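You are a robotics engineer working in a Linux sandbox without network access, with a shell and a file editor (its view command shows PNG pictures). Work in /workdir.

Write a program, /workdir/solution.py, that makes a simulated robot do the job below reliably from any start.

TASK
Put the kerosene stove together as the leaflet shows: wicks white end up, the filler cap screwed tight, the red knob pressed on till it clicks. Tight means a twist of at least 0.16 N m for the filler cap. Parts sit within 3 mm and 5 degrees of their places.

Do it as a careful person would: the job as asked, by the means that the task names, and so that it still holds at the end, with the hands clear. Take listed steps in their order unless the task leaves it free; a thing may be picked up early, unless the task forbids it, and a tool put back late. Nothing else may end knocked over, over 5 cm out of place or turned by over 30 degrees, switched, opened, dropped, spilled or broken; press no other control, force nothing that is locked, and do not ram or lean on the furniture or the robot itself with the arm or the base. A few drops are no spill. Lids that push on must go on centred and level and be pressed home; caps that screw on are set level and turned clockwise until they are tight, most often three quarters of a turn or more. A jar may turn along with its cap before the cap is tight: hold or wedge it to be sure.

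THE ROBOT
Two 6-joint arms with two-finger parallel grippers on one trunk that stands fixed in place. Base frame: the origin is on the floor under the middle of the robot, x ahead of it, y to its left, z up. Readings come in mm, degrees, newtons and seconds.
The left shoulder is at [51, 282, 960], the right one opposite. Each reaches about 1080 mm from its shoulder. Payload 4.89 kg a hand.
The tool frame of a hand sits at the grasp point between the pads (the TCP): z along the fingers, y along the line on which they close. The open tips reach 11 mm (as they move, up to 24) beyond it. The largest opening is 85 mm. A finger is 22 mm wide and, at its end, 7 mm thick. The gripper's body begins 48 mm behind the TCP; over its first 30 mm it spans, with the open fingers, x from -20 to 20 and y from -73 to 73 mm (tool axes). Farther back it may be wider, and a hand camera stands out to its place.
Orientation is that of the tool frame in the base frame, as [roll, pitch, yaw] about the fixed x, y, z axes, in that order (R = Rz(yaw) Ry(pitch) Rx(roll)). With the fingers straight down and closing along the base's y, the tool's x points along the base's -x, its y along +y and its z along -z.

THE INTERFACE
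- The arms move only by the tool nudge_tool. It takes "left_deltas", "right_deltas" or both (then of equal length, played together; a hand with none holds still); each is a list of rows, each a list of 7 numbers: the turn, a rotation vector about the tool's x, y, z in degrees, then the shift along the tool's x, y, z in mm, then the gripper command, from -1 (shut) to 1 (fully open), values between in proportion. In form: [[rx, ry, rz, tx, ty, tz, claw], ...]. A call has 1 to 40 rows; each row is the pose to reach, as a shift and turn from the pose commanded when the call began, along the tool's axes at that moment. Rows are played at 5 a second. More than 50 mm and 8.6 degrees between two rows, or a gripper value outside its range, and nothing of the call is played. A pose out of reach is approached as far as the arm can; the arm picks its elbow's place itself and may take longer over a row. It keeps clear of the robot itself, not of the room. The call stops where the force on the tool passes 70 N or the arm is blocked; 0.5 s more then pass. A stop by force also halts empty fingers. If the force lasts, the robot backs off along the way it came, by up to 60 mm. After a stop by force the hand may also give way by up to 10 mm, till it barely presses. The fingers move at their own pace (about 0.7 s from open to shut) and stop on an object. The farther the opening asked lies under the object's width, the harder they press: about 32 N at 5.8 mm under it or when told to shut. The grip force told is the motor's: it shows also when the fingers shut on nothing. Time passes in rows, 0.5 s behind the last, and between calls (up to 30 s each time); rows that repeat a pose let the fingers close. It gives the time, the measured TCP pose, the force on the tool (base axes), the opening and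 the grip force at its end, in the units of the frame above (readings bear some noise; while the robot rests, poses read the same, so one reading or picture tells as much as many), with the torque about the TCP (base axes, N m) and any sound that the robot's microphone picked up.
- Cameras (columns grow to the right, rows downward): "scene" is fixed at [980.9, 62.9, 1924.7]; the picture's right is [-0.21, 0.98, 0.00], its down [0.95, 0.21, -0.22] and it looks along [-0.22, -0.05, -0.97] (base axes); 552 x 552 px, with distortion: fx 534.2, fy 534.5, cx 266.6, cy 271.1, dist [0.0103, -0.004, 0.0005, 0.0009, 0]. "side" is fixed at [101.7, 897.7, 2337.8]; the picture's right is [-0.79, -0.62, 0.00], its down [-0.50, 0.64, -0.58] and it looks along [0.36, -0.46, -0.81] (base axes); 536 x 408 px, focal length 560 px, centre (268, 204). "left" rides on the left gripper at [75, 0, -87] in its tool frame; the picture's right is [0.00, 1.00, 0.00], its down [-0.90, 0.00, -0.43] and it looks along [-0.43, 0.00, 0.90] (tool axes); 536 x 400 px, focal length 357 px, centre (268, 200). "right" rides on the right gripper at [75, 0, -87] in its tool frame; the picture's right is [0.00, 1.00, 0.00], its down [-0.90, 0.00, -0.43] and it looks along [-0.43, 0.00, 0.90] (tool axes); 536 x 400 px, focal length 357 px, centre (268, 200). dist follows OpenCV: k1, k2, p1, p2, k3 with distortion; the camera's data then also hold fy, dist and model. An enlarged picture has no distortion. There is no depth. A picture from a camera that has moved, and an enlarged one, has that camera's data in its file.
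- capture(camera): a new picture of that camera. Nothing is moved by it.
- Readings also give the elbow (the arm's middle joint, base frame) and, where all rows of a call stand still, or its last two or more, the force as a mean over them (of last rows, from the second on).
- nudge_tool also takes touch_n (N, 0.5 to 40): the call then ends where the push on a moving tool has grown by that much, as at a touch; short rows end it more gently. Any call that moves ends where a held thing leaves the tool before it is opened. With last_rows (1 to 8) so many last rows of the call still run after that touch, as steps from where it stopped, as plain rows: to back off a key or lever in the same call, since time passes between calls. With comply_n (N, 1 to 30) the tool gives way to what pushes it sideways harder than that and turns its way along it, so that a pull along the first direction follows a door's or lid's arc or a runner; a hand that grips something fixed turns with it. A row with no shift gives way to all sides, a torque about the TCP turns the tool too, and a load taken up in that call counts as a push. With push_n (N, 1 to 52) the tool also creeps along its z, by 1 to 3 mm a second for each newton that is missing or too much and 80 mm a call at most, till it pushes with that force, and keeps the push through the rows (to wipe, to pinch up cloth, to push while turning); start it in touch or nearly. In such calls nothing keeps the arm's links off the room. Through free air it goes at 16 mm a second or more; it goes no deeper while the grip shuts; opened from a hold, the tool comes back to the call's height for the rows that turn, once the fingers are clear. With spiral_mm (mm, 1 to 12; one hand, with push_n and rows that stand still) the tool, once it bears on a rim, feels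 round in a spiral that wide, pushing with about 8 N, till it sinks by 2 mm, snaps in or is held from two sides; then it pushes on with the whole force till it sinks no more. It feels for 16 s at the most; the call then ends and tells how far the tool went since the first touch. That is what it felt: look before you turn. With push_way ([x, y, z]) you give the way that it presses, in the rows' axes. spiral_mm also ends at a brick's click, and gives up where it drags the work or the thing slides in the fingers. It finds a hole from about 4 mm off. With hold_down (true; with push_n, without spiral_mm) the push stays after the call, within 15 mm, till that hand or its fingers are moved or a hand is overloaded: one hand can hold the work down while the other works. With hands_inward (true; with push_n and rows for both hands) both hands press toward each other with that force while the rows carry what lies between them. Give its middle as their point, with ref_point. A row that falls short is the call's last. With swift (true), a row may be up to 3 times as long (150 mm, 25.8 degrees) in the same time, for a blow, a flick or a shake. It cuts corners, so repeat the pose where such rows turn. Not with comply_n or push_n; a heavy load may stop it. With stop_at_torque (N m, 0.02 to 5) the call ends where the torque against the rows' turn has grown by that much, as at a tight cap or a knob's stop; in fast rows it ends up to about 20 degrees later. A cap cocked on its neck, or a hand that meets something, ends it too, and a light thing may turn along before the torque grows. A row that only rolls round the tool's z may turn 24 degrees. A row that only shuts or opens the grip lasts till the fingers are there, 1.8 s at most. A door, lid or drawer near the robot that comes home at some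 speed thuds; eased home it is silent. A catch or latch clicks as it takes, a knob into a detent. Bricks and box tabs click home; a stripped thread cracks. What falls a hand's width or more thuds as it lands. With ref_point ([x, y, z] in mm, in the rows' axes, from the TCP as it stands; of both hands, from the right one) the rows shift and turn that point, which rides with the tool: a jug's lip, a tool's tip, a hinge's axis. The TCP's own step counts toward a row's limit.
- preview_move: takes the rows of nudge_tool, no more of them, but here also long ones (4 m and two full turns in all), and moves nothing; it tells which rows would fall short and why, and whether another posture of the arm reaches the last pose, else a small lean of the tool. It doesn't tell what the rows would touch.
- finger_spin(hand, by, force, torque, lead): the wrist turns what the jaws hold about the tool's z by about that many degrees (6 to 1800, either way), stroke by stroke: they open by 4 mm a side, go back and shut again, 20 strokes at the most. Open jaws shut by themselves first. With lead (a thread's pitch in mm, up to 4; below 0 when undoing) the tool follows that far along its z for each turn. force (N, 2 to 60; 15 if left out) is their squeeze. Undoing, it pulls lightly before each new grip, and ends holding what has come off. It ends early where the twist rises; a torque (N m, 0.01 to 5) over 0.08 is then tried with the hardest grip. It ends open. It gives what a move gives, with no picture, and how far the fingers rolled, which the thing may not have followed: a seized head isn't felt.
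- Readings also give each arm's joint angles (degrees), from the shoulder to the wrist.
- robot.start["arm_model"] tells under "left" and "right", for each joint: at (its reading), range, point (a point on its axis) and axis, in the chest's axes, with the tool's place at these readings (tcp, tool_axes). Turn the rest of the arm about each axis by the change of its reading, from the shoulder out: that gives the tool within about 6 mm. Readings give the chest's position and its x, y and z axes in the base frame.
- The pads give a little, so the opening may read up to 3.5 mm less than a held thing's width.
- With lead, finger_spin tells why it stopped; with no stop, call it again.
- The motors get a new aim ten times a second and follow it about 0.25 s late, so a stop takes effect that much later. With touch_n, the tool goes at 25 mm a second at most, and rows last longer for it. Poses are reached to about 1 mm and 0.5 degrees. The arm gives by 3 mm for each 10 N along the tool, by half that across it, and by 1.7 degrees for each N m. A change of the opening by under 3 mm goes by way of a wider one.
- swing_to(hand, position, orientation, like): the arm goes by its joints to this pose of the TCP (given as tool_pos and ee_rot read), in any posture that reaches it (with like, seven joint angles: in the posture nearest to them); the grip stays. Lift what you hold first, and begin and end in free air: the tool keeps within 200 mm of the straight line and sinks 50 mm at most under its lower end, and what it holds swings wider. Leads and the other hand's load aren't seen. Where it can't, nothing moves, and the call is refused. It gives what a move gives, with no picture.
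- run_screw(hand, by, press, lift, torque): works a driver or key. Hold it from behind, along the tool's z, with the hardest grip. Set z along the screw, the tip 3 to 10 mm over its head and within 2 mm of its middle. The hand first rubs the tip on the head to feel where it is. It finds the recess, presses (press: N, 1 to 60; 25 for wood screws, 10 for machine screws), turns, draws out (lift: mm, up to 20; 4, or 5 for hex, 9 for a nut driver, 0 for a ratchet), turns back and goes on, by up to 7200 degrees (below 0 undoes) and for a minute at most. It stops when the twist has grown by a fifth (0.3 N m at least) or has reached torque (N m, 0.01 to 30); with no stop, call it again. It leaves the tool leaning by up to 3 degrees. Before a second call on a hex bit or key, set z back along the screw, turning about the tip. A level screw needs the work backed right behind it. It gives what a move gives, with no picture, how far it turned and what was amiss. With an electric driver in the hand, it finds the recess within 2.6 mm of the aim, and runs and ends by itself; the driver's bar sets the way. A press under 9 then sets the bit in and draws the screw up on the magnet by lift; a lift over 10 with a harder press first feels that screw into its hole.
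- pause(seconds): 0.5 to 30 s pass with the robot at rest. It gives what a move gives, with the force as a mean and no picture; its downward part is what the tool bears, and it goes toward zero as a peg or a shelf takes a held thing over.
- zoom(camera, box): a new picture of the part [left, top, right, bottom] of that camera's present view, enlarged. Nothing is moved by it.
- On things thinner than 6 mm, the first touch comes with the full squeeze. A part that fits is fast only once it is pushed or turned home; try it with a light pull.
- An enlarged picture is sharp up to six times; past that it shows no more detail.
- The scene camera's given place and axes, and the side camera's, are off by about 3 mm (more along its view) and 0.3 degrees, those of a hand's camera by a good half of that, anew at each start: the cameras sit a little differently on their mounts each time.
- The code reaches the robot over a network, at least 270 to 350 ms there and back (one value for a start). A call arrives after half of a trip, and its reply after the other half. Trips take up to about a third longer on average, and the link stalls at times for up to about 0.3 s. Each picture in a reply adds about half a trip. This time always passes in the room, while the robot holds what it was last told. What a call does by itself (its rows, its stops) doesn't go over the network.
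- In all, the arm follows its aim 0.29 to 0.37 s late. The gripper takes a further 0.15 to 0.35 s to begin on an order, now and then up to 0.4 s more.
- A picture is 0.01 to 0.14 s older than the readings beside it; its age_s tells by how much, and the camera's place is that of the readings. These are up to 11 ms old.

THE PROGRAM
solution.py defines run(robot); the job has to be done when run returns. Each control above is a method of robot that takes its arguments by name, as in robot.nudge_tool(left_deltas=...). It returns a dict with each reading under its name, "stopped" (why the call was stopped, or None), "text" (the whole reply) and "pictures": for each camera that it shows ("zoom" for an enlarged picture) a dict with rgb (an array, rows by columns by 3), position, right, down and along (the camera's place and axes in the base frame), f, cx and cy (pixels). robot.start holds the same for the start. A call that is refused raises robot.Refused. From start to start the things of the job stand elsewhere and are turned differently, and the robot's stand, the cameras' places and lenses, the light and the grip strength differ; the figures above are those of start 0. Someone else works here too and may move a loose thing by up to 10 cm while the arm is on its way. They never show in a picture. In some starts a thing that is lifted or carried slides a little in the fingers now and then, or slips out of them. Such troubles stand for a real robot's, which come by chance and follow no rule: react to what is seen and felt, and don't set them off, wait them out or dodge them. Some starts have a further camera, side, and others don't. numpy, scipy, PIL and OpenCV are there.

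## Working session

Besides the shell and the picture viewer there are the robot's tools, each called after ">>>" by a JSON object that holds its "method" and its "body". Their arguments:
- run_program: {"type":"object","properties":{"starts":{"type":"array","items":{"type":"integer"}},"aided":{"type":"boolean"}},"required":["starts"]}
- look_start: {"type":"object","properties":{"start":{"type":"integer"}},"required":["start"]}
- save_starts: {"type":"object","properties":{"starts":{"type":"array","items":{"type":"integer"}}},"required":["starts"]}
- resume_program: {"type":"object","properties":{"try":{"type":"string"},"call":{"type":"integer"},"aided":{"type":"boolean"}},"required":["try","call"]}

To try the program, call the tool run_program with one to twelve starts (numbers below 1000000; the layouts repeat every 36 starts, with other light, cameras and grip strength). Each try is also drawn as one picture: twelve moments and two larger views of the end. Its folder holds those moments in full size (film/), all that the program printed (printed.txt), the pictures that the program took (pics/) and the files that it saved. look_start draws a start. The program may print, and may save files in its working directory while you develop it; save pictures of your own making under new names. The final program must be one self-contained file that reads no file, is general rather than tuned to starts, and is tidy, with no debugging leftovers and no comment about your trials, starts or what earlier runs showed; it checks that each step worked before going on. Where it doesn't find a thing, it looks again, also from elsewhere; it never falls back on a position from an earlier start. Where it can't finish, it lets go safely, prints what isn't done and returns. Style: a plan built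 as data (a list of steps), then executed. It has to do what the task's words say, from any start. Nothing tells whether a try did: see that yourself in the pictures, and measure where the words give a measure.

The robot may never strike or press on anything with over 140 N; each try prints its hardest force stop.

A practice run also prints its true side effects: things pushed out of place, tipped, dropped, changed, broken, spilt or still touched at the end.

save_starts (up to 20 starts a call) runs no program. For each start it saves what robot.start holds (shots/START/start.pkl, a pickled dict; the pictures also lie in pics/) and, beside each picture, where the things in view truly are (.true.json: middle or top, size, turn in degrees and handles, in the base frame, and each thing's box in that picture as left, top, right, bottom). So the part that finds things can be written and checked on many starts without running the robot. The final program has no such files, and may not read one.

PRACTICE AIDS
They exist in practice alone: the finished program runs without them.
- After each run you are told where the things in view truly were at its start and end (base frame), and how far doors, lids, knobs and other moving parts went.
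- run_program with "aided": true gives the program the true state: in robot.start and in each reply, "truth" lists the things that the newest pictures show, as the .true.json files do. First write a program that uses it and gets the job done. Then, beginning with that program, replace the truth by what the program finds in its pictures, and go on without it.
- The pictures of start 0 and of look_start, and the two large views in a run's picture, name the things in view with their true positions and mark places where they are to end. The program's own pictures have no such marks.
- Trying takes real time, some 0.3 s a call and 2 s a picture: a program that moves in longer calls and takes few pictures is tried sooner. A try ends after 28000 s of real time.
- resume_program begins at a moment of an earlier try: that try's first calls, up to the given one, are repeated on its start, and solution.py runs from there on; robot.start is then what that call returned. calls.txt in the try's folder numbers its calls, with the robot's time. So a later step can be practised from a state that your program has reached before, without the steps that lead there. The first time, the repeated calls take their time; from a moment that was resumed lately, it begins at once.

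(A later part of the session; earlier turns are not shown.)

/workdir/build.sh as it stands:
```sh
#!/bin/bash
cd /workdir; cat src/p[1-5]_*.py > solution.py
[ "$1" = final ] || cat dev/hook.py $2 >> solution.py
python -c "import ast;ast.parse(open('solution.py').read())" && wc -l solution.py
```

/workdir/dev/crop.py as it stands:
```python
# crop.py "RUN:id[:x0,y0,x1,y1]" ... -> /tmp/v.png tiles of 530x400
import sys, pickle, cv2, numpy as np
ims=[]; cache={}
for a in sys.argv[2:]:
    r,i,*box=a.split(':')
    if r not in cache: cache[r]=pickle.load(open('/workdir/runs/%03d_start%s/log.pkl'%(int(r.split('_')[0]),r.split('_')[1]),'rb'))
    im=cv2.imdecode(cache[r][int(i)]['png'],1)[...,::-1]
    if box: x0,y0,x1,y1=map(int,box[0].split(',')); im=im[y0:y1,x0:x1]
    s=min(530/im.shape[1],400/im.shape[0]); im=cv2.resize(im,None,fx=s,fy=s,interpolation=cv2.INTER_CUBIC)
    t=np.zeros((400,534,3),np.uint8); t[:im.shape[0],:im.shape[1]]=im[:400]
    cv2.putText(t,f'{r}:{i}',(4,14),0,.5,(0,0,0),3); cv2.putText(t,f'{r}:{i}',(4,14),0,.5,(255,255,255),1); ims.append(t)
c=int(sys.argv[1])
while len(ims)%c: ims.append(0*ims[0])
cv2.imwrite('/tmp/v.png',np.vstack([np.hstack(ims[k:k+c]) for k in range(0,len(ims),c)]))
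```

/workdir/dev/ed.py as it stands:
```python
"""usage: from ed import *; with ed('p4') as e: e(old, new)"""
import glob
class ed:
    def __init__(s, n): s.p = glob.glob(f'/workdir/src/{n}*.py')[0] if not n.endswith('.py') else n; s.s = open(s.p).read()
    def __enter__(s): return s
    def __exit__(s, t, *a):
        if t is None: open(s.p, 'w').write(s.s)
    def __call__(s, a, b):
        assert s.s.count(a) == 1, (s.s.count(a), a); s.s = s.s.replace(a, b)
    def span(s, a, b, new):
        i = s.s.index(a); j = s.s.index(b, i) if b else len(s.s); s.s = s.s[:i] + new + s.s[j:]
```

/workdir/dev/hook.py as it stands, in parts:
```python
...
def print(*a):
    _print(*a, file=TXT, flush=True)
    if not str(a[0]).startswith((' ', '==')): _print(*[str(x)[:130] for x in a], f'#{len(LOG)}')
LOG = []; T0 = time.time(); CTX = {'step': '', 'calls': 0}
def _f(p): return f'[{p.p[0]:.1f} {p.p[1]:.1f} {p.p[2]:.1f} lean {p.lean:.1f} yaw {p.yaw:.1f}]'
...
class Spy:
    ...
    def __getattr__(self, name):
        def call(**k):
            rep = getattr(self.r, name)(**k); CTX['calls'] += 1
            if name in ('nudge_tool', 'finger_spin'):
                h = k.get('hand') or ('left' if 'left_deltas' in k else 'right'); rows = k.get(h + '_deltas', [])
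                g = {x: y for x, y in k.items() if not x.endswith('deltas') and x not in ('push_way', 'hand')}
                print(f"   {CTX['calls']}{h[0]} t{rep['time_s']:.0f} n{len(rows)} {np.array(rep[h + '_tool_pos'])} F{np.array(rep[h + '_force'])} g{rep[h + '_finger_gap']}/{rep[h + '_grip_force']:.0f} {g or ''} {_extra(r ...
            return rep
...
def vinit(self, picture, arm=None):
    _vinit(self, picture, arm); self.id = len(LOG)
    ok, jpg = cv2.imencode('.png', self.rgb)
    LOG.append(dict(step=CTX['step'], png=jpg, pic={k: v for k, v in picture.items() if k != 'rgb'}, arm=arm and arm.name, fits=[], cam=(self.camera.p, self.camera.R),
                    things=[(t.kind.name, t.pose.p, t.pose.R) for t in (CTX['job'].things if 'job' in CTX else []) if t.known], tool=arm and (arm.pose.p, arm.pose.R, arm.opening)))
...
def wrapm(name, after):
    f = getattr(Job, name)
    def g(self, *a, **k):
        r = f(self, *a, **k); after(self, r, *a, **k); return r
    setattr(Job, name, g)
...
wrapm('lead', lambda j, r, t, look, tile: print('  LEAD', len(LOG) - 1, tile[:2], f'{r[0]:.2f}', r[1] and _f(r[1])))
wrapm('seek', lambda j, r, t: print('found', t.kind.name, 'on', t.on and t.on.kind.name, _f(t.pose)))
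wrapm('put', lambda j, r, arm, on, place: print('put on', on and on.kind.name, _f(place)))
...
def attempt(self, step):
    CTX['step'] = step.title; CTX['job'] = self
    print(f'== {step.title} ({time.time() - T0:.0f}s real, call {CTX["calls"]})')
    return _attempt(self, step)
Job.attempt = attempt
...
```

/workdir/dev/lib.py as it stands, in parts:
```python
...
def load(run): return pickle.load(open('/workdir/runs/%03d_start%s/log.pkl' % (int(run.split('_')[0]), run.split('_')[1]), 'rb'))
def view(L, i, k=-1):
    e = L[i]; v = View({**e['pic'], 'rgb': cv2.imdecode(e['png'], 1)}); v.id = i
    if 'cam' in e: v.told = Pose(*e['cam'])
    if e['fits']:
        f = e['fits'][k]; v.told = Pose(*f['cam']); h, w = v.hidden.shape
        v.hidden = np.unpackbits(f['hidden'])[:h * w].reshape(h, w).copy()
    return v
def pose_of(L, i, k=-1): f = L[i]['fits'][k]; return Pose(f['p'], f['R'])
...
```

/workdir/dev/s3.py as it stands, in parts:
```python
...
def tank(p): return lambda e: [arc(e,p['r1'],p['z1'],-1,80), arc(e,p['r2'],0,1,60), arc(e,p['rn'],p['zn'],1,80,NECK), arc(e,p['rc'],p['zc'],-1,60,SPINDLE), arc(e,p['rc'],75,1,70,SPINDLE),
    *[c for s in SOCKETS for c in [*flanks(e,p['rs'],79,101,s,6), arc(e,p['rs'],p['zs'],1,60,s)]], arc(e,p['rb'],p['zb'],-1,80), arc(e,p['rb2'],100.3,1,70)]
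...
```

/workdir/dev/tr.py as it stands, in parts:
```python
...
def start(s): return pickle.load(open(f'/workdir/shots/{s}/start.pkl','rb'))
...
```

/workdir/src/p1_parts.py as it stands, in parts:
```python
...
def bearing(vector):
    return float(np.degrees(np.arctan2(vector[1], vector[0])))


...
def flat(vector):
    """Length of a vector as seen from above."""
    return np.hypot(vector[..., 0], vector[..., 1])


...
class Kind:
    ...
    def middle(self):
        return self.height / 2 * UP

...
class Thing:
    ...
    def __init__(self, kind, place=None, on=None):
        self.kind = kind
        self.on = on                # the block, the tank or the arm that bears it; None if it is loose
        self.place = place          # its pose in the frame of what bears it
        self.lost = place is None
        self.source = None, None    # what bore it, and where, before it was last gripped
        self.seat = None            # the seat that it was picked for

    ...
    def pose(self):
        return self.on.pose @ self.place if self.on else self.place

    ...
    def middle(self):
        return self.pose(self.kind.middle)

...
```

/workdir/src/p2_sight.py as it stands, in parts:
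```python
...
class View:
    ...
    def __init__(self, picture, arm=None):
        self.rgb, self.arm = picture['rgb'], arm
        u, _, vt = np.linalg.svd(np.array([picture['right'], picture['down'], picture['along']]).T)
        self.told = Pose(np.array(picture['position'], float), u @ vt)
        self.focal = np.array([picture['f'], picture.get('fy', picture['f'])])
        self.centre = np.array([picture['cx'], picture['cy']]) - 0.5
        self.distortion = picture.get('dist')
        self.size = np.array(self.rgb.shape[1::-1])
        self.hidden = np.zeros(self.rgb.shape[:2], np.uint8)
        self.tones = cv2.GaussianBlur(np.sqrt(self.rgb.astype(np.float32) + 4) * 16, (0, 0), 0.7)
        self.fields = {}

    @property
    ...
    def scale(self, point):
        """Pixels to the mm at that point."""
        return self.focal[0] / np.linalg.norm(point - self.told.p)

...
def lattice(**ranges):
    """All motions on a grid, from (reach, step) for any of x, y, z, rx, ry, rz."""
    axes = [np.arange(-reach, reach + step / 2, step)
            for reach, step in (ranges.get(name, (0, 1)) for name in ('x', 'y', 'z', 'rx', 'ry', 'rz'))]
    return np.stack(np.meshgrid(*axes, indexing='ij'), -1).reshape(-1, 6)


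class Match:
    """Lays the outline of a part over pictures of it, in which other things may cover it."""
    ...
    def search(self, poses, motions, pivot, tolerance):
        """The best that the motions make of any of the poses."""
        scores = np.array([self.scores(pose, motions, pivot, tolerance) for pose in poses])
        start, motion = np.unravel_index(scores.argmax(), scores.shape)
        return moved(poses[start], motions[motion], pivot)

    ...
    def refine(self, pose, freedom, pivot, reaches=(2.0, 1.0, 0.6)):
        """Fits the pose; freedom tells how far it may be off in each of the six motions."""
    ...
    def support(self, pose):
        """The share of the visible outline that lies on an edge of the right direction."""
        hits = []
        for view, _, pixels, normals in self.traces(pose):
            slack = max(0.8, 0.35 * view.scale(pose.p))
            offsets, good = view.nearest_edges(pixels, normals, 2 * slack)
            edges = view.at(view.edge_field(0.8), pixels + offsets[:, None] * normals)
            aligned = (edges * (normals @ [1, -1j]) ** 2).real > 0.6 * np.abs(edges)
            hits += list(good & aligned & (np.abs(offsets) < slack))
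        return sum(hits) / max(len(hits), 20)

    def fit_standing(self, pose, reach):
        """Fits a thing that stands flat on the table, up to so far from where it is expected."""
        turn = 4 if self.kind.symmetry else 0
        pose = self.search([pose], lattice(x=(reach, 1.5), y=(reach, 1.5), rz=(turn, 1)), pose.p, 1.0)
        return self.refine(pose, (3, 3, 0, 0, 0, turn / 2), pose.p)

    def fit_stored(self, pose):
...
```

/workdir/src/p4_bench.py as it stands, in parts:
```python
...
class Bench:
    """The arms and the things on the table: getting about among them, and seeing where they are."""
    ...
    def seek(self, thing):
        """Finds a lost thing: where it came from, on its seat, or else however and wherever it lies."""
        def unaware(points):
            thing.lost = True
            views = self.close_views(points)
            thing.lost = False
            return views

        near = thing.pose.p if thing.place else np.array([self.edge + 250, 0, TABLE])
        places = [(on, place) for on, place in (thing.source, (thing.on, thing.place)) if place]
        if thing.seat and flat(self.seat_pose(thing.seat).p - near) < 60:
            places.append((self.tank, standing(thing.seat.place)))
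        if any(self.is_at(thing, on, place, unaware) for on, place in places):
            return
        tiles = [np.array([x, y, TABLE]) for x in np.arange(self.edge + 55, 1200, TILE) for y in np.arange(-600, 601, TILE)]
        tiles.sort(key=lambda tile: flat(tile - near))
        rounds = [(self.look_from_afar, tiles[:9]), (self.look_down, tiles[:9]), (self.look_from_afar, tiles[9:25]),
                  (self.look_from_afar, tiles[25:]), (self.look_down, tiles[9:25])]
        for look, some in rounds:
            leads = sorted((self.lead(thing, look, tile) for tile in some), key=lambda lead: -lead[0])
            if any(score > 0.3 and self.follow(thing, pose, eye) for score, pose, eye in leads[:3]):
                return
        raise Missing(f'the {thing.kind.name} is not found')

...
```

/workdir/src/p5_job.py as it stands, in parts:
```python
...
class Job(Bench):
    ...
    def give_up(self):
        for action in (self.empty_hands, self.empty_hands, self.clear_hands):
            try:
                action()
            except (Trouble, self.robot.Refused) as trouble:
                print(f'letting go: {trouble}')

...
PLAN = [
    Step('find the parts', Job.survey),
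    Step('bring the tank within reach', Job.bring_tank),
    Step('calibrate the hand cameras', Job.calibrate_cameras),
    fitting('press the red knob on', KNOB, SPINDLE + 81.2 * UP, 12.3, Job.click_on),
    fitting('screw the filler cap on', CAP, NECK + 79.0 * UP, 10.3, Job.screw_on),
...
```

>>> {"method": "run_program", "body": {"starts": [0,1,2,3,9,16,17,18,19]}}

```text
start 0: the program ran to its end; ended at 20 s after 14 calls; force stops 0; side effects: none; picture: runs/021_start0/film.png
truly, at the start (base frame, mm): stove tank middle [841.0, 45.0, 794.0], turned -93.0 degrees; wick middle [658.0, -181.0, 766.0], turned -93.0 degrees; wick middle [657.0, -217.0, 766.0], turned -93.0 degrees; wick middle [655.0, -253.0, 766.0], turned -93.0 degrees; wick middle [653.0, -288.0, 766.0], turned -93.0 degrees; wick middle [696.0, -182.0, 766.0], turned -93.0 degrees; wick middle [695.0, -218.0, 766.0], turned -93.0 degrees; wick middle [693.0, -254.0, 766.0], turned -93.0 degrees; wick middle [691.0, -290.0, 766.0], turned -93.0 degrees; inner chimney middle [788.0, -356.0, 777.0], turned 46.0 degrees; outer chimney middle [955.0, -352.0, 787.0], turned -153.0 degrees; heat shield middle [948.0, -183.0, 795.0], turned -88.0 degrees; flame spreader middle [784.0, -260.0, 753.0], turned -93.0 degrees; stove post middle [674.0, 434.0, 818.0], turned -93.0 degrees; stove post middle [672.0, 388.0, 818.0], turned -93.0 degrees; stove post middle [670.0, 342.0, 818.0], turned -93.0 degrees
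truly, at the end (base frame, mm): stove tank middle [841.0, 45.0, 794.0], turned -93.0 degrees; wick middle [658.0, -181.0, 766.0], turned -93.0 degrees; wick middle [657.0, -217.0, 766.0], turned -93.0 degrees; wick middle [655.0, -253.0, 766.0], turned -93.0 degrees; wick middle [653.0, -288.0, 766.0], turned -93.0 degrees; wick middle [696.0, -182.0, 766.0], turned -93.0 degrees; wick middle [695.0, -218.0, 766.0], turned -93.0 degrees; wick middle [693.0, -254.0, 766.0], turned -93.0 degrees; wick middle [691.0, -290.0, 766.0], turned -93.0 degrees; inner chimney middle [788.0, -356.0, 777.0], turned 46.0 degrees; outer chimney middle [955.0, -352.0, 787.0], turned -153.0 degrees; heat shield middle [948.0, -183.0, 795.0], turned -88.0 degrees; flame spreader middle [784.0, -260.0, 753.0], turned -93.0 degrees; stove post middle [674.0, 434.0, 818.0], turned -93.0 degrees; stove post middle [672.0, 388.0, 818.0], turned -93.0 degrees; stove post middle [670.0, 342.0, 818.0], turned -93.0 degrees
lost []
END 33s real #13

start 1: the program ran to its end; ended at 17 s after 13 calls; force stops 0; side effects: none; picture: runs/021_start1/film.png
truly, at the start (base frame, mm): stove tank middle [900.0, -50.0, 794.0], turned -90.0 degrees; wick middle [784.0, -250.0, 766.0], turned -92.0 degrees; wick middle [783.0, -286.0, 766.0], turned -92.0 degrees; wick middle [782.0, -322.0, 766.0], turned -92.0 degrees; wick middle [780.0, -358.0, 766.0], turned -92.0 degrees; wick middle [822.0, -251.0, 766.0], turned -92.0 degrees; wick middle [821.0, -287.0, 766.0], turned -92.0 degrees; wick middle [820.0, -323.0, 766.0], turned -92.0 degrees; wick middle [818.0, -359.0, 766.0], turned -92.0 degrees; inner chimney middle [962.0, -462.0, 777.0], turned 164.0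 degrees; outer chimney middle [1075.0, -463.0, 787.0], turned -171.0 degrees; heat shield middle [958.0, -278.0, 795.0], turned 3.0 degrees; flame spreader middle [751.0, -566.0, 753.0], turned 49.0 degrees; stove post middle [726.0, 308.0, 818.0], turned -93.0 degrees; stove post middle [724.0, 262.0, 818.0], turned -93.0 degrees; stove post middle [722.0, 216.0, 818.0], turned -93.0 degrees
truly, at the end (base frame, mm): stove tank middle [900.0, -50.0, 794.0], turned -90.0 degrees; wick middle [784.0, -250.0, 766.0], turned -92.0 degrees; wick middle [783.0, -286.0, 766.0], turned -92.0 degrees; wick middle [782.0, -322.0, 766.0], turned -92.0 degrees; wick middle [780.0, -358.0, 766.0], turned -92.0 degrees; wick middle [822.0, -251.0, 766.0], turned -92.0 degrees; wick middle [821.0, -287.0, 766.0], turned -92.0 degrees; wick middle [820.0, -323.0, 766.0], turned -92.0 degrees; wick middle [818.0, -359.0, 766.0], turned -92.0 degrees; inner chimney middle [962.0, -462.0, 777.0], turned 164.0 degrees; outer chimney middle [1075.0, -463.0, 787.0], turned -171.0 degrees; heat shield middle [958.0, -278.0, 795.0], turned 3.0 degrees; flame spreader middle [751.0, -566.0, 753.0], turned 49.0 degrees; stove post middle [726.0, 308.0, 818.0], turned -93.0 degrees; stove post middle [724.0, 262.0, 818.0], turned -93.0 degrees; stove post middle [722.0, 216.0, 818.0], turned -93.0 degrees
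lost []
END 31s real #12

start 2: the program ran to its end; ended at 20 s after 14 calls; force stops 0; side effects: none; picture: runs/021_start2/film.png
truly, at the start (base frame, mm): stove tank middle [871.0, -9.0, 794.0], turned -88.0 degrees; wick middle [742.0, -190.0, 766.0], turned -93.0 degrees; wick middle [740.0, -226.0, 766.0], turned -93.0 degrees; wick middle [739.0, -262.0, 766.0], turned -93.0 degrees; wick middle [737.0, -298.0, 766.0], turned -93.0 degrees; wick middle [780.0, -192.0, 766.0], turned -93.0 degrees; wick middle [778.0, -228.0, 766.0], turned -93.0 degrees; wick middle [776.0, -264.0, 766.0], turned -93.0 degrees; wick middle [775.0, -300.0, 766.0], turned -93.0 degrees; inner chimney middle [869.0, -467.0, 777.0], turned 122.0 degrees; outer chimney middle [1066.0, -461.0, 787.0], turned -163.0 degrees; heat shield middle [978.0, -251.0, 795.0], turned -85.0 degrees; flame spreader middle [850.0, -265.0, 753.0], turned -89.0 degrees; stove post middle [723.0, 396.0, 818.0], turned -90.0 degrees; stove post middle [723.0, 350.0, 818.0], turned -90.0 degrees; stove post middle [722.0, 304.0, 818.0], turned -90.0 degrees
truly, at the end (base frame, mm): stove tank middle [871.0, -9.0, 794.0], turned -88.0 degrees; wick middle [742.0, -190.0, 766.0], turned -93.0 degrees; wick middle [740.0, -226.0, 766.0], turned -93.0 degrees; wick middle [739.0, -262.0, 766.0], turned -93.0 degrees; wick middle [737.0, -298.0, 766.0], turned -93.0 degrees; wick middle [780.0, -192.0, 766.0], turned -93.0 degrees; wick middle [778.0, -228.0, 766.0], turned -93.0 degrees; wick middle [776.0, -264.0, 766.0], turned -93.0 degrees; wick middle [775.0, -300.0, 766.0], turned -93.0 degrees; inner chimney middle [869.0, -467.0, 777.0], turned 122.0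 degrees; outer chimney middle [1066.0, -461.0, 787.0], turned -163.0 degrees; heat shield middle [978.0, -251.0, 795.0], turned -85.0 degrees; flame spreader middle [850.0, -265.0, 753.0], turned -89.0 degrees; stove post middle [723.0, 396.0, 818.0], turned -90.0 degrees; stove post middle [723.0, 350.0, 818.0], turned -90.0 degrees; stove post middle [722.0, 304.0, 818.0], turned -90.0 degrees
lost []
END 28s real #12

start 3: the program ran to its end; ended at 20 s after 13 calls; force stops 0; side effects: none; picture: runs/021_start3/film.png
truly, at the start (base frame, mm): stove tank middle [865.0, -25.0, 794.0], turned 113.0 degrees; wick middle [688.0, -288.0, 766.0], turned -92.0 degrees; wick middle [686.0, -324.0, 766.0], turned -92.0 degrees; wick middle [685.0, -360.0, 766.0], turned -92.0 degrees; wick middle [684.0, -396.0, 766.0], turned -92.0 degrees; wick middle [726.0, -289.0, 766.0], turned -92.0 degrees; wick middle [724.0, -325.0, 766.0], turned -92.0 degrees; wick middle [723.0, -361.0, 766.0], turned -92.0 degrees; wick middle [722.0, -397.0, 766.0], turned -92.0 degrees; inner chimney middle [816.0, -592.0, 777.0], turned 171.0 degrees; outer chimney middle [937.0, -519.0, 787.0], turned 56.0 degrees; heat shield middle [962.0, -333.0, 795.0], turned -18.0 degrees; flame spreader middle [807.0, -312.0, 753.0], turned -85.0 degrees; stove post middle [699.0, 358.0, 818.0], turned -98.0 degrees; stove post middle [692.0, 313.0, 818.0], turned -98.0 degrees; stove post middle [686.0, 267.0, 818.0], turned -98.0 degrees
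truly, at the end (base frame, mm): stove tank middle [865.0, -25.0, 794.0], turned 113.0 degrees; wick middle [688.0, -288.0, 766.0], turned -92.0 degrees; wick middle [686.0, -324.0, 766.0], turned -92.0 degrees; wick middle [685.0, -360.0, 766.0], turned -92.0 degrees; wick middle [684.0, -396.0, 766.0], turned -92.0 degrees; wick middle [726.0, -289.0, 766.0], turned -92.0 degrees; wick middle [724.0, -325.0, 766.0], turned -92.0 degrees; wick middle [723.0, -361.0, 766.0], turned -92.0 degrees; wick middle [722.0, -397.0, 766.0], turned -92.0 degrees; inner chimney middle [816.0, -592.0, 777.0], turned 171.0 degrees; outer chimney middle [937.0, -519.0, 787.0], turned 56.0 degrees; heat shield middle [962.0, -333.0, 795.0], turned -18.0 degrees; flame spreader middle [807.0, -312.0, 753.0], turned -85.0 degrees; stove post middle [699.0, 358.0, 818.0], turned -98.0 degrees; stove post middle [692.0, 313.0, 818.0], turned -98.0 degrees; stove post middle [686.0, 267.0, 818.0], turned -98.0 degrees
lost []
END 33s real #12

start 9: the program ran to its end; ended at 263 s after 63 calls; force stops 0; side effects: none; picture: runs/021_start9/film.png
truly, at the start (base frame, mm): stove tank middle [854.0, 89.0, 794.0], turned -91.0 degrees; wick middle [719.0, -79.0, 766.0], turned -104.0 degrees; wick middle [710.0, -114.0, 766.0], turned -104.0 degrees; wick middle [701.0, -149.0, 766.0], turned -104.0 degrees; wick middle [692.0, -184.0, 766.0], turned -104.0 degrees; wick middle [756.0, -89.0, 766.0], turned -104.0 degrees; wick middle [747.0, -123.0, 766.0], turned -104.0 degrees; wick middle [738.0, -158.0, 766.0], turned -104.0 degrees; wick middle [729.0, -193.0, 766.0], turned -104.0 degrees; inner chimney middle [652.0, -294.0, 777.0], turned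 28.0 degrees; outer chimney middle [833.0, -417.0, 787.0], turned -68.0 degrees; heat shield middle [941.0, -171.0, 795.0], turned -77.0 degrees; flame spreader middle [774.0, -278.0, 753.0], turned -114.0 degrees; stove post middle [675.0, 462.0, 818.0], turned -88.0 degrees; stove post middle [676.0, 416.0, 818.0], turned -88.0 degrees; stove post middle [678.0, 370.0, 818.0], turned -88.0 degrees
truly, at the end (base frame, mm): stove tank middle [854.0, 89.0, 794.0], turned -91.0 degrees; wick middle [719.0, -79.0, 766.0], turned -104.0 degrees; wick middle [710.0, -114.0, 766.0], turned -104.0 degrees; wick middle [701.0, -149.0, 766.0], turned -104.0 degrees; wick middle [692.0, -184.0, 766.0], turned -104.0 degrees; wick middle [756.0, -89.0, 766.0], turned -104.0 degrees; wick middle [747.0, -123.0, 766.0], turned -104.0 degrees; wick middle [738.0, -158.0, 766.0], turned -104.0 degrees; wick middle [729.0, -193.0, 766.0], turned -104.0 degrees; inner chimney middle [652.0, -294.0, 777.0], turned 28.0 degrees; outer chimney middle [833.0, -417.0, 787.0], turned -68.0 degrees; heat shield middle [941.0, -171.0, 795.0], turned -77.0 degrees; flame spreader middle [774.0, -278.0, 753.0], turned -114.0 degrees; stove post middle [675.0, 462.0, 818.0], turned -88.0 degrees; stove post middle [676.0, 416.0, 818.0], turned -88.0 degrees; stove post middle [678.0, 370.0, 818.0], turned -88.0 degrees
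found pan support on None [872.6 450.8 738.7 lean 0.3 yaw 72.4] #48
lost []
END 344s real #48

start 16: the program ran to its end; ended at 18 s after 13 calls; force stops 0; side effects: none; picture: runs/021_start16/film.png
truly, at the start (base frame, mm): stove tank middle [873.0, 34.0, 794.0], turned -91.0 degrees; wick middle [737.0, -131.0, 766.0], turned -88.0 degrees; wick middle [738.0, -167.0, 766.0], turned -88.0 degrees; wick middle [740.0, -203.0, 766.0], turned -88.0 degrees; wick middle [741.0, -239.0, 766.0], turned -88.0 degrees; wick middle [775.0, -129.0, 766.0], turned -88.0 degrees; wick middle [776.0, -165.0, 766.0], turned -88.0 degrees; wick middle [778.0, -201.0, 766.0], turned -88.0 degrees; wick middle [779.0, -237.0, 766.0], turned -88.0 degrees; inner chimney middle [851.0, -474.0, 777.0], turned 120.0 degrees; outer chimney middle [1131.0, -344.0, 787.0], turned 80.0 degrees; heat shield middle [939.0, -230.0, 795.0], turned -89.0 degrees; flame spreader middle [798.0, -355.0, 753.0], turned -85.0 degrees; stove post middle [683.0, 394.0, 818.0], turned -89.0 degrees; stove post middle [684.0, 348.0, 818.0], turned -89.0 degrees; stove post middle [685.0, 302.0, 818.0], turned -89.0 degrees
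truly, at the end (base frame, mm): stove tank middle [873.0, 34.0, 794.0], turned -91.0 degrees; wick middle [737.0, -131.0, 766.0], turned -88.0 degrees; wick middle [738.0, -167.0, 766.0], turned -88.0 degrees; wick middle [740.0, -203.0, 766.0], turned -88.0 degrees; wick middle [741.0, -239.0, 766.0], turned -88.0 degrees; wick middle [775.0, -129.0, 766.0], turned -88.0 degrees; wick middle [776.0, -165.0, 766.0], turned -88.0 degrees; wick middle [778.0, -201.0, 766.0], turned -88.0 degrees; wick middle [779.0, -237.0, 766.0], turned -88.0 degrees; inner chimney middle [851.0, -474.0, 777.0], turned 120.0 degrees; outer chimney middle [1131.0, -344.0, 787.0], turned 80.0 degrees; heat shield middle [939.0, -230.0, 795.0], turned -89.0 degrees; flame spreader middle [798.0, -355.0, 753.0], turned -85.0 degrees; stove post middle [683.0, 394.0, 818.0], turned -89.0 degrees; stove post middle [684.0, 348.0, 818.0], turned -89.0 degrees; stove post middle [685.0, 302.0, 818.0], turned -89.0 degrees
lost []
END 34s real #12

start 17: the program ran to its end; ended at 80 s after 28 calls; force stops 0; side effects: none; picture: runs/021_start17/film.png
truly, at the start (base frame, mm): stove tank middle [861.0, 118.0, 794.0], turned -88.0 degrees; wick middle [794.0, -68.0, 766.0], turned -104.0 degrees; wick middle [785.0, -103.0, 766.0], turned -104.0 degrees; wick middle [776.0, -138.0, 766.0], turned -104.0 degrees; wick middle [767.0, -172.0, 766.0], turned -104.0 degrees; wick middle [830.0, -77.0, 766.0], turned -104.0 degrees; wick middle [822.0, -112.0, 766.0], turned -104.0 degrees; wick middle [813.0, -147.0, 766.0], turned -104.0 degrees; wick middle [804.0, -182.0, 766.0], turned -104.0 degrees; inner chimney middle [840.0, -335.0, 777.0], turned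 144.0 degrees; outer chimney middle [977.0, -318.0, 787.0], turned -83.0 degrees; heat shield middle [982.0, -140.0, 795.0], turned 94.0 degrees; flame spreader middle [741.0, -332.0, 753.0], turned 3.0 degrees; stove post middle [752.0, 502.0, 818.0], turned -115.0 degrees; stove post middle [733.0, 460.0, 818.0], turned -115.0 degrees; stove post middle [714.0, 418.0, 818.0], turned -115.0 degrees
truly, at the end (base frame, mm): stove tank middle [861.0, 118.0, 794.0], turned -88.0 degrees; wick middle [794.0, -68.0, 766.0], turned -104.0 degrees; wick middle [785.0, -103.0, 766.0], turned -104.0 degrees; wick middle [776.0, -138.0, 766.0], turned -104.0 degrees; wick middle [767.0, -172.0, 766.0], turned -104.0 degrees; wick middle [830.0, -77.0, 766.0], turned -104.0 degrees; wick middle [822.0, -112.0, 766.0], turned -104.0 degrees; wick middle [813.0, -147.0, 766.0], turned -104.0 degrees; wick middle [804.0, -182.0, 766.0], turned -104.0 degrees; inner chimney middle [840.0, -335.0, 777.0], turned 144.0 degrees; outer chimney middle [977.0, -318.0, 787.0], turned -83.0 degrees; heat shield middle [982.0, -140.0, 795.0], turned 94.0 degrees; flame spreader middle [741.0, -332.0, 753.0], turned 3.0 degrees; stove post middle [752.0, 502.0, 818.0], turned -115.0 degrees; stove post middle [733.0, 460.0, 818.0], turned -115.0 degrees; stove post middle [714.0, 418.0, 818.0], turned -115.0 degrees
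found heat shield on None [982.4 -139.9 741.6 lean 0.1 yaw 3.4] #26
lost []
END 118s real #26

start 18: the program ran to its end; ended at 17 s after 13 calls; force stops 0; side effects: none; picture: runs/021_start18/film.png
truly, at the start (base frame, mm): stove tank middle [934.0, -67.0, 794.0], turned -86.0 degrees; wick middle [742.0, -251.0, 766.0], turned -98.0 degrees; wick middle [737.0, -287.0, 766.0], turned -98.0 degrees; wick middle [732.0, -322.0, 766.0], turned -98.0 degrees; wick middle [727.0, -358.0, 766.0], turned -98.0 degrees; wick middle [779.0, -256.0, 766.0], turned -98.0 degrees; wick middle [775.0, -292.0, 766.0], turned -98.0 degrees; wick middle [770.0, -327.0, 766.0], turned -98.0 degrees; wick middle [765.0, -363.0, 766.0], turned -98.0 degrees; inner chimney middle [772.0, -530.0, 777.0], turned -22.0 degrees; outer chimney middle [965.0, -478.0, 787.0], turned -17.0 degrees; heat shield middle [993.0, -310.0, 795.0], turned 83.0 degrees; flame spreader middle [734.0, -79.0, 753.0], turned -68.0 degrees; stove post middle [713.0, 348.0, 818.0], turned -89.0 degrees; stove post middle [715.0, 302.0, 818.0], turned -89.0 degrees; stove post middle [716.0, 256.0, 818.0], turned -89.0 degrees
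truly, at the end (base frame, mm): stove tank middle [934.0, -67.0, 794.0], turned -86.0 degrees; wick middle [742.0, -251.0, 766.0], turned -98.0 degrees; wick middle [737.0, -287.0, 766.0], turned -98.0 degrees; wick middle [732.0, -322.0, 766.0], turned -98.0 degrees; wick middle [727.0, -358.0, 766.0], turned -98.0 degrees; wick middle [779.0, -256.0, 766.0], turned -98.0 degrees; wick middle [775.0, -292.0, 766.0], turned -98.0 degrees; wick middle [770.0, -327.0, 766.0], turned -98.0 degrees; wick middle [765.0, -363.0, 766.0], turned -98.0 degrees; inner chimney middle [772.0, -530.0, 777.0], turned -22.0 degrees; outer chimney middle [965.0, -478.0, 787.0], turned -17.0 degrees; heat shield middle [993.0, -310.0, 795.0], turned 83.0 degrees; flame spreader middle [734.0, -79.0, 753.0], turned -68.0 degrees; stove post middle [713.0, 348.0, 818.0], turned -89.0 degrees; stove post middle [715.0, 302.0, 818.0], turned -89.0 degrees; stove post middle [716.0, 256.0, 818.0], turned -89.0 degrees
lost []
END 29s real #12

start 19: the program ran to its end; ended at 17 s after 13 calls; force stops 0; side effects: none; picture: runs/021_start19/film.png
truly, at the start (base frame, mm): stove tank middle [806.0, 32.0, 794.0], turned -91.0 degrees; wick middle [685.0, -155.0, 766.0], turned -97.0 degrees; wick middle [681.0, -191.0, 766.0], turned -97.0 degrees; wick middle [677.0, -226.0, 766.0], turned -97.0 degrees; wick middle [673.0, -262.0, 766.0], turned -97.0 degrees; wick middle [723.0, -159.0, 766.0], turned -97.0 degrees; wick middle [719.0, -195.0, 766.0], turned -97.0 degrees; wick middle [715.0, -231.0, 766.0], turned -97.0 degrees; wick middle [711.0, -267.0, 766.0], turned -97.0 degrees; inner chimney middle [778.0, -351.0, 777.0], turned 114.0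 degrees; outer chimney middle [1064.0, -412.0, 787.0], turned -1.0 degrees; heat shield middle [1084.0, -179.0, 795.0], turned 173.0 degrees; flame spreader middle [903.0, -170.0, 753.0], turned 69.0 degrees; stove post middle [681.0, 364.0, 818.0], turned -92.0 degrees; stove post middle [679.0, 318.0, 818.0], turned -92.0 degrees; stove post middle [678.0, 272.0, 818.0], turned -92.0 degrees
truly, at the end (base frame, mm): stove tank middle [806.0, 32.0, 794.0], turned -91.0 degrees; wick middle [685.0, -155.0, 766.0], turned -97.0 degrees; wick middle [681.0, -191.0, 766.0], turned -97.0 degrees; wick middle [677.0, -226.0, 766.0], turned -97.0 degrees; wick middle [673.0, -262.0, 766.0], turned -97.0 degrees; wick middle [723.0, -159.0, 766.0], turned -97.0 degrees; wick middle [719.0, -195.0, 766.0], turned -97.0 degrees; wick middle [715.0, -231.0, 766.0], turned -97.0 degrees; wick middle [711.0, -267.0, 766.0], turned -97.0 degrees; inner chimney middle [778.0, -351.0, 777.0], turned 114.0 degrees; outer chimney middle [1064.0, -412.0, 787.0], turned -1.0 degrees; heat shield middle [1084.0, -179.0, 795.0], turned 173.0 degrees; flame spreader middle [903.0, -170.0, 753.0], turned 69.0 degrees; stove post middle [681.0, 364.0, 818.0], turned -92.0 degrees; stove post middle [679.0, 318.0, 818.0], turned -92.0 degrees; stove post middle [678.0, 272.0, 818.0], turned -92.0 degrees
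lost []
END 30s real #12
```

```bash
cd /workdir && for s in 0 1 2 3 9 16 17 18 19; do echo -n "$s: "; grep "^   see" runs/021_start$s/log.txt | sed -E 's/   see ([a-z]+) ?([a-z]*) \[[^]]*\] ([0-9.]+)\/.*/\1 \3/' | tr '\n' ',' | cut -c1-400; echo; done; grep -A8 "survey pan" runs/021_start9/log.txt | cut -c1-150;  grep -A4 "survey heat" runs/021_start17/log.txt | cut -c1-150; python dev/lv.py 21_17 "[1,3,4,5]" 4 0.7
```

```text
0: tank 0.64,heat 0.62,pan 0.57,wick 0.82,post 0.97,red 0.86,filler 0.79,flame 0.87,outer 0.60,inner 0.36,inner 0.78,

1: tank 0.90,heat 0.93,pan 0.91,wick 1.00,post 0.95,red 0.88,filler 0.63,flame 0.93,outer 0.93,inner 0.73,

2: tank 0.83,heat 0.88,pan 0.93,wick 0.98,post 0.95,red 0.82,filler 0.69,flame 0.82,outer 0.91,inner 0.83,

3: tank 0.84,heat 0.88,pan 0.91,wick 0.86,post 0.97,red 0.92,filler 0.88,flame 0.78,outer 0.86,inner 0.71,

9: tank 0.79,heat 0.64,pan 0.50,wick 0.98,post 0.94,red 0.84,filler 0.87,flame 0.92,outer 0.55,inner 0.65,pan 0.21,pan 0.06,pan 0.21,pan 0.89,pan 0.69,pan 0.89,

16: tank 0.79,heat 0.86,pan 0.76,wick 0.92,post 0.97,red 0.78,filler 0.75,flame 0.65,outer 0.83,inner 0.84,

17: tank 0.73,heat 0.50,heat 0.47,heat 0.50,heat 0.48,heat 0.17,pan 0.60,wick 1.00,post 0.97,red 0.88,filler 0.77,flame 0.90,outer 0.68,inner 0.78,heat 0.95,

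18: tank 0.89,heat 0.85,pan 0.95,wick 1.00,post 1.00,red 0.84,filler 0.71,flame 0.90,outer 0.90,inner 0.88,

19: tank 0.74,heat 0.70,pan 0.62,wick 0.59,post 1.00,red 0.92,filler 0.73,flame 0.71,outer 0.72,inner 0.75,

   survey pan support [[876, 446]]
   see pan support [4] 0.50/218 [875.9 446.9 740.0 lean 0.0 yaw 72.7]
   survey wick block [[729, -140], [687, 363]]
   see wick block [5] 0.98/43 [729.8 -140.6 740.0 lean 0.0 yaw 75.9]
   survey post block [[680, 384], [681, 339]]
   see post block [6] 0.94/32 [681.1 385.5 740.0 lean 0.0 yaw 91.9]
   survey red knob [[737, -377]]
   see red knob [7] 0.84/49 [737.6 -376.9 740.0 lean 0.0 yaw 0.0]
   survey filler cap [[682, 130]]
   survey heat shield [[965, -130], [965, -132], [965, -130], [963, -131], [923, -88]]
   see heat shield [3] 0.50/132 [964.0 -131.7 740.0 lean 0.0 yaw 0.0]
   see heat shield [4] 0.47/132 [964.0 -131.6 740.0 lean 0.0 yaw 0.0]
   see heat shield [5] 0.50/132 [964.0 -131.6 740.0 lean 0.0 yaw 0.0]
   see heat shield [6] 0.48/132 [964.0 -131.6 740.0 lean 0.0 yaw 0.0]
(375, 1500, 3)
```

View /tmp/v.png

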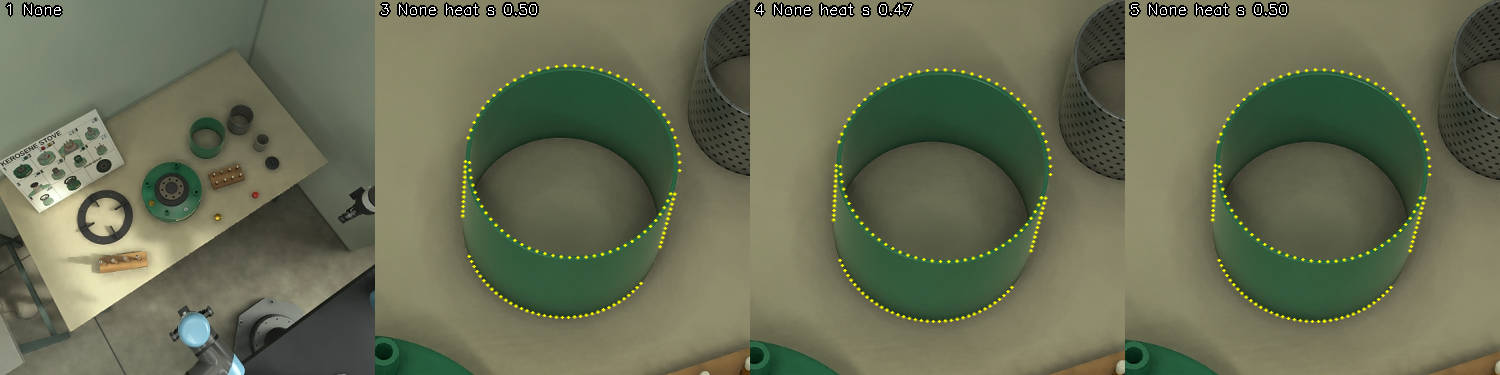

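```bash
cd /workdir/dev && python - <<'EOF'
from ed import *
with ed('p2') as e:
    e("slack = max(0.8, 0.35 * view.scale(pose.p))","slack = max(0.8, view.slack * view.scale(pose.p))")
    e("        self.fields = {}\n","        self.slack = 0.35 if arm and arm.calibrated else 0.8        # how far an outline may be off\n        self.fields = {}\n")
EOF
sed -i "s/v.id = i$/v.id = i; v.slack = 0.35 if e['arm'] else 0.8/" lib.py
cat > w.py <<'EOF'
from lib import *
K={k.name:k for k in Bench.LOOSE}
for s in (0,1,9,17,19):
    L=load(f'21_{s}');print(s,end=': ')
    for i,e in enumerate(L):
        if e['fits'] and not e['arm']:
            v=view(L,i);k=K[e['fits'][-1]['kind']];print(k.name[:5],'%.2f'%Match(k,[v]).support(pose_of(L,i)),end=', ')
    print()
EOF
python w.py
```

```text
0: tank 0.84, heat  0.73, pan s 0.76, wick  0.95, post  0.81, red k 1.00, fille 0.96, flame 0.90, outer 0.88, inner 0.59, inner 0.79, 
1: tank 0.96, heat  0.99, pan s 0.93, wick  1.00, post  0.89, red k 0.96, fille 0.98, flame 0.95, outer 0.97, inner 0.93, 
9: tank 0.94, heat  0.75, pan s 0.83, wick  0.98, post  0.82, red k 0.96, fille 0.96, flame 0.93, outer 0.77, inner 0.67, 
17: tank 0.88, heat  0.70, heat  0.71, heat  0.71, heat  0.70, heat  0.26, pan s 0.84, wick  1.00, post  0.88, red k 0.98, fille 1.00, flame 0.96, outer 0.89, inner 0.84, 
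19: tank 0.89, heat  0.95, pan s 0.83, wick  0.68, post  0.91, red k 1.00, fille 0.98, flame 0.85, outer 0.85, inner 0.91, 
```

```bash
cd /workdir && grep -A3 "survey inner" runs/021_start0/log.txt runs/021_start9/log.txt | cut -c1-170; python dev/crop.py 4 21_0:11 21_0:12 21_9:11 21_19:5
```

```text
runs/021_start0/log.txt:   survey inner chimney [[800, -356], [800, -358], [805, -355], [799, -357], [1071, 174]]
runs/021_start0/log.txt-   see inner chimney [11] 0.36/112 [801.5 -356.5 740.0 lean 0.0 yaw 0.0]
runs/021_start0/log.txt-   see inner chimney [12] 0.78/112 [800.6 -358.4 740.0 lean 0.0 yaw 0.0]
runs/021_start0/log.txt-END 33s real
--
runs/021_start9/log.txt:   survey inner chimney [[656, -298], [1112, 323]]
runs/021_start9/log.txt-   see inner chimney [11] 0.65/112 [658.1 -297.6 740.0 lean 0.0 yaw 0.0]
runs/021_start9/log.txt-  LEAD 12 [911.   0.] 0.24 [863.0 58.0 740.0 lean 0.0 yaw 18.0]
runs/021_start9/log.txt-  LEAD 13 [791.   0.] 0.25 [855.0 36.0 815.0 lean 0.0 yaw 54.0]
```

View /tmp/v.png

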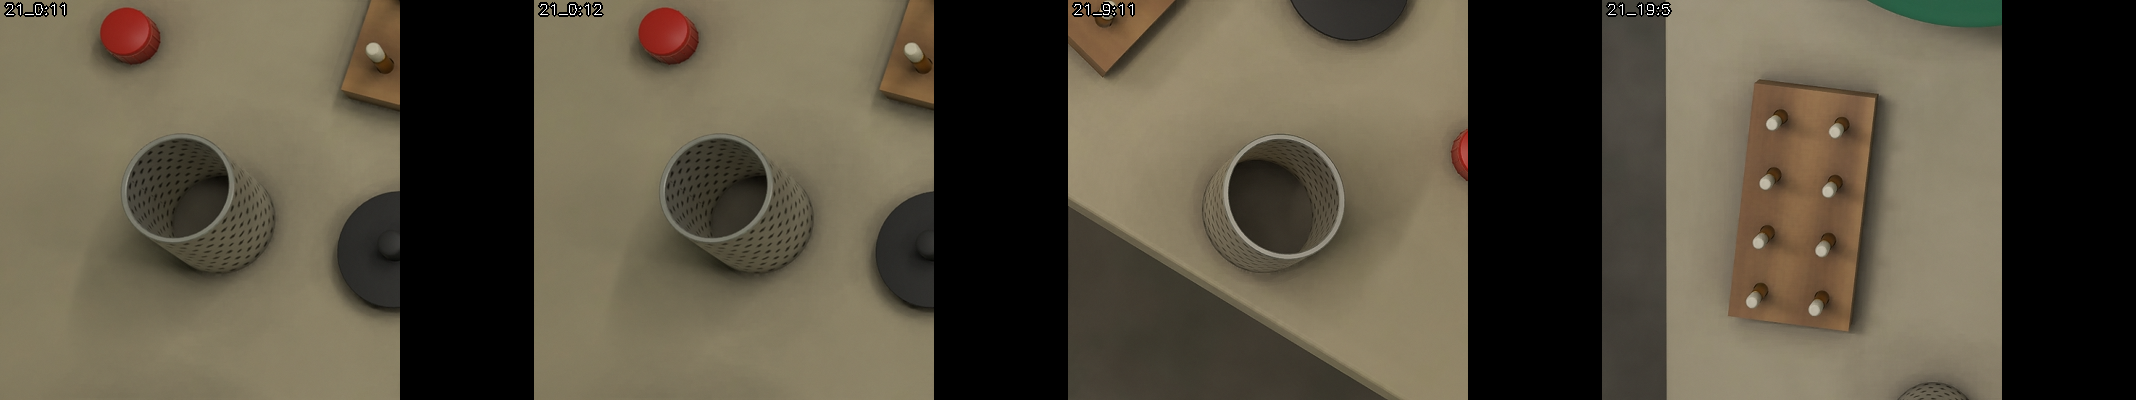

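```bash
cd /workdir/dev && python - <<'EOF'
from ed import *
with ed('p2') as e:
    e('''        return self.refine(pose, (3, 3, 0, 0, 0, turn / 2), pose.p)
''','''        pose = self.search([pose], lattice(x=(3, 0.5), y=(3, 0.5), rz=(turn / 4, 0.5)), pose.p, 0.4)
        return self.refine(pose, (3, 3, 0, 0, 0, turn / 2), pose.p, (1.5, 1.0, 0.6))
''')
with ed('p4') as e:
    e("        places = [(on, place) for on, place in (thing.source, (thing.on, thing.place)) if place]\n",
      "        places = [thing.source] if thing.source else []\n        if thing.place and (thing.on or thing.stands):\n            places.append((thing.on, thing.place))\n")
with ed('p1') as e:
    e("        self.source = None, None    # what","        self.source = None          # what")
with ed('/workdir/dev/hook.py') as e:
    e("CTX['calls'] += 1\n","CTX['calls'] += 1; CTX['truth'] = rep.get('truth')\n")
    e("LOG.append(dict(step=CTX['step'],","LOG.append(dict(truth=CTX.get('truth'), step=CTX['step'],")
    e("wrapm('seek', lambda j, r, t: print('found', t.kind.name, 'on', t.on and t.on.kind.name, _f(t.pose)))",
'''def _truth(t):
    c = [x for x in CTX.get('truth') or [] if t.kind.name in x['name']]
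    if not c: return ''
    x = min(c, key=lambda x: np.linalg.norm(x['centre'] - t.middle)); return f"err {t.middle - x['centre']} tilt {x['tilt']}"
wrapm('seek', lambda j, r, t: print('found', t.kind.name, 'on', t.on and t.on.kind.name, t.middle.astype(int), f'lean {t.pose.lean:.0f} to {bearing(t.pose.R[:, 2]):.0f}', _truth(t)))''')
    e("    if not str(a[0]).startswith((' ', '==')): _print(","    if not str(a[0]).startswith((' ', '==')) and not CTX.get('quiet'): _print(")
    e("    CTX['step'] = step.title; CTX['job'] = self\n","    CTX['step'] = step.title; CTX['job'] = self\n    if CTX.get('dump'): pickle.dump(LOG, open('log.pkl', 'wb'))\n")
EOF
cat > inject.py <<'EOF'

CTX['quiet'] = CTX['dump'] = True
CHANCE = {'wick': 0.75, 'post': 0.75}
def _run(robot):
    job = Job(robot); rng = np.random.default_rng(int(abs(robot.start['left_tool_pos'][0]) * 10) + SEED); done = set(); inner = robot.r
    class Dropper:
        def __getattr__(self, name): return getattr(inner, name)
        def nudge_tool(self, **k):
            for arm in job.arms:
                rows = k.get(arm.name + '_deltas'); t = arm.load
                if rows and t and t.seat and t not in done and flat(arm.aim.R @ rows[-1][3:6]) > 60:
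                    done.add(t)
                    if rng.random() < CHANCE.get(t.kind.name, 0.75):
                        n = int(rng.integers(0, len(rows))); wide = (t.kind.grip.width + 6) / 42.5 - 1
                        rows = rows[:n + 3] + [rows[min(n + 2, len(rows) - 1)]] * 3
                        rows = [r[:6] + [wide if i >= n else -1.0] for i, r in enumerate(rows)]
                        rows = (rows + [rows[-1][:6] + [-1.0]] * 5)[:40]
                        rep = dict(inner.nudge_tool(**{arm.name + '_deltas': rows})); print('DROP', t.kind.name, f'row {n}')
                        return rep
            return inner.nudge_tool(**k)
    robot.r = Dropper(); ok = bad = 0
    for index, step in enumerate(PLAN):
        if job.attempt(step): ok += 1; continue
        print('FAILED', step.title); _print('FAILED', step.title); bad += 1
        job.give_up()
        for t in job.things[1:]:
            if t.lost: job.things.remove(t)
        if index < 3 or job.tank.lost: return
    _print('steps', ok, 'failed', bad)
SEED = 0
EOF
cd ..; ./build.sh dev dev/inject.py
```

```text
1861 solution.py
```

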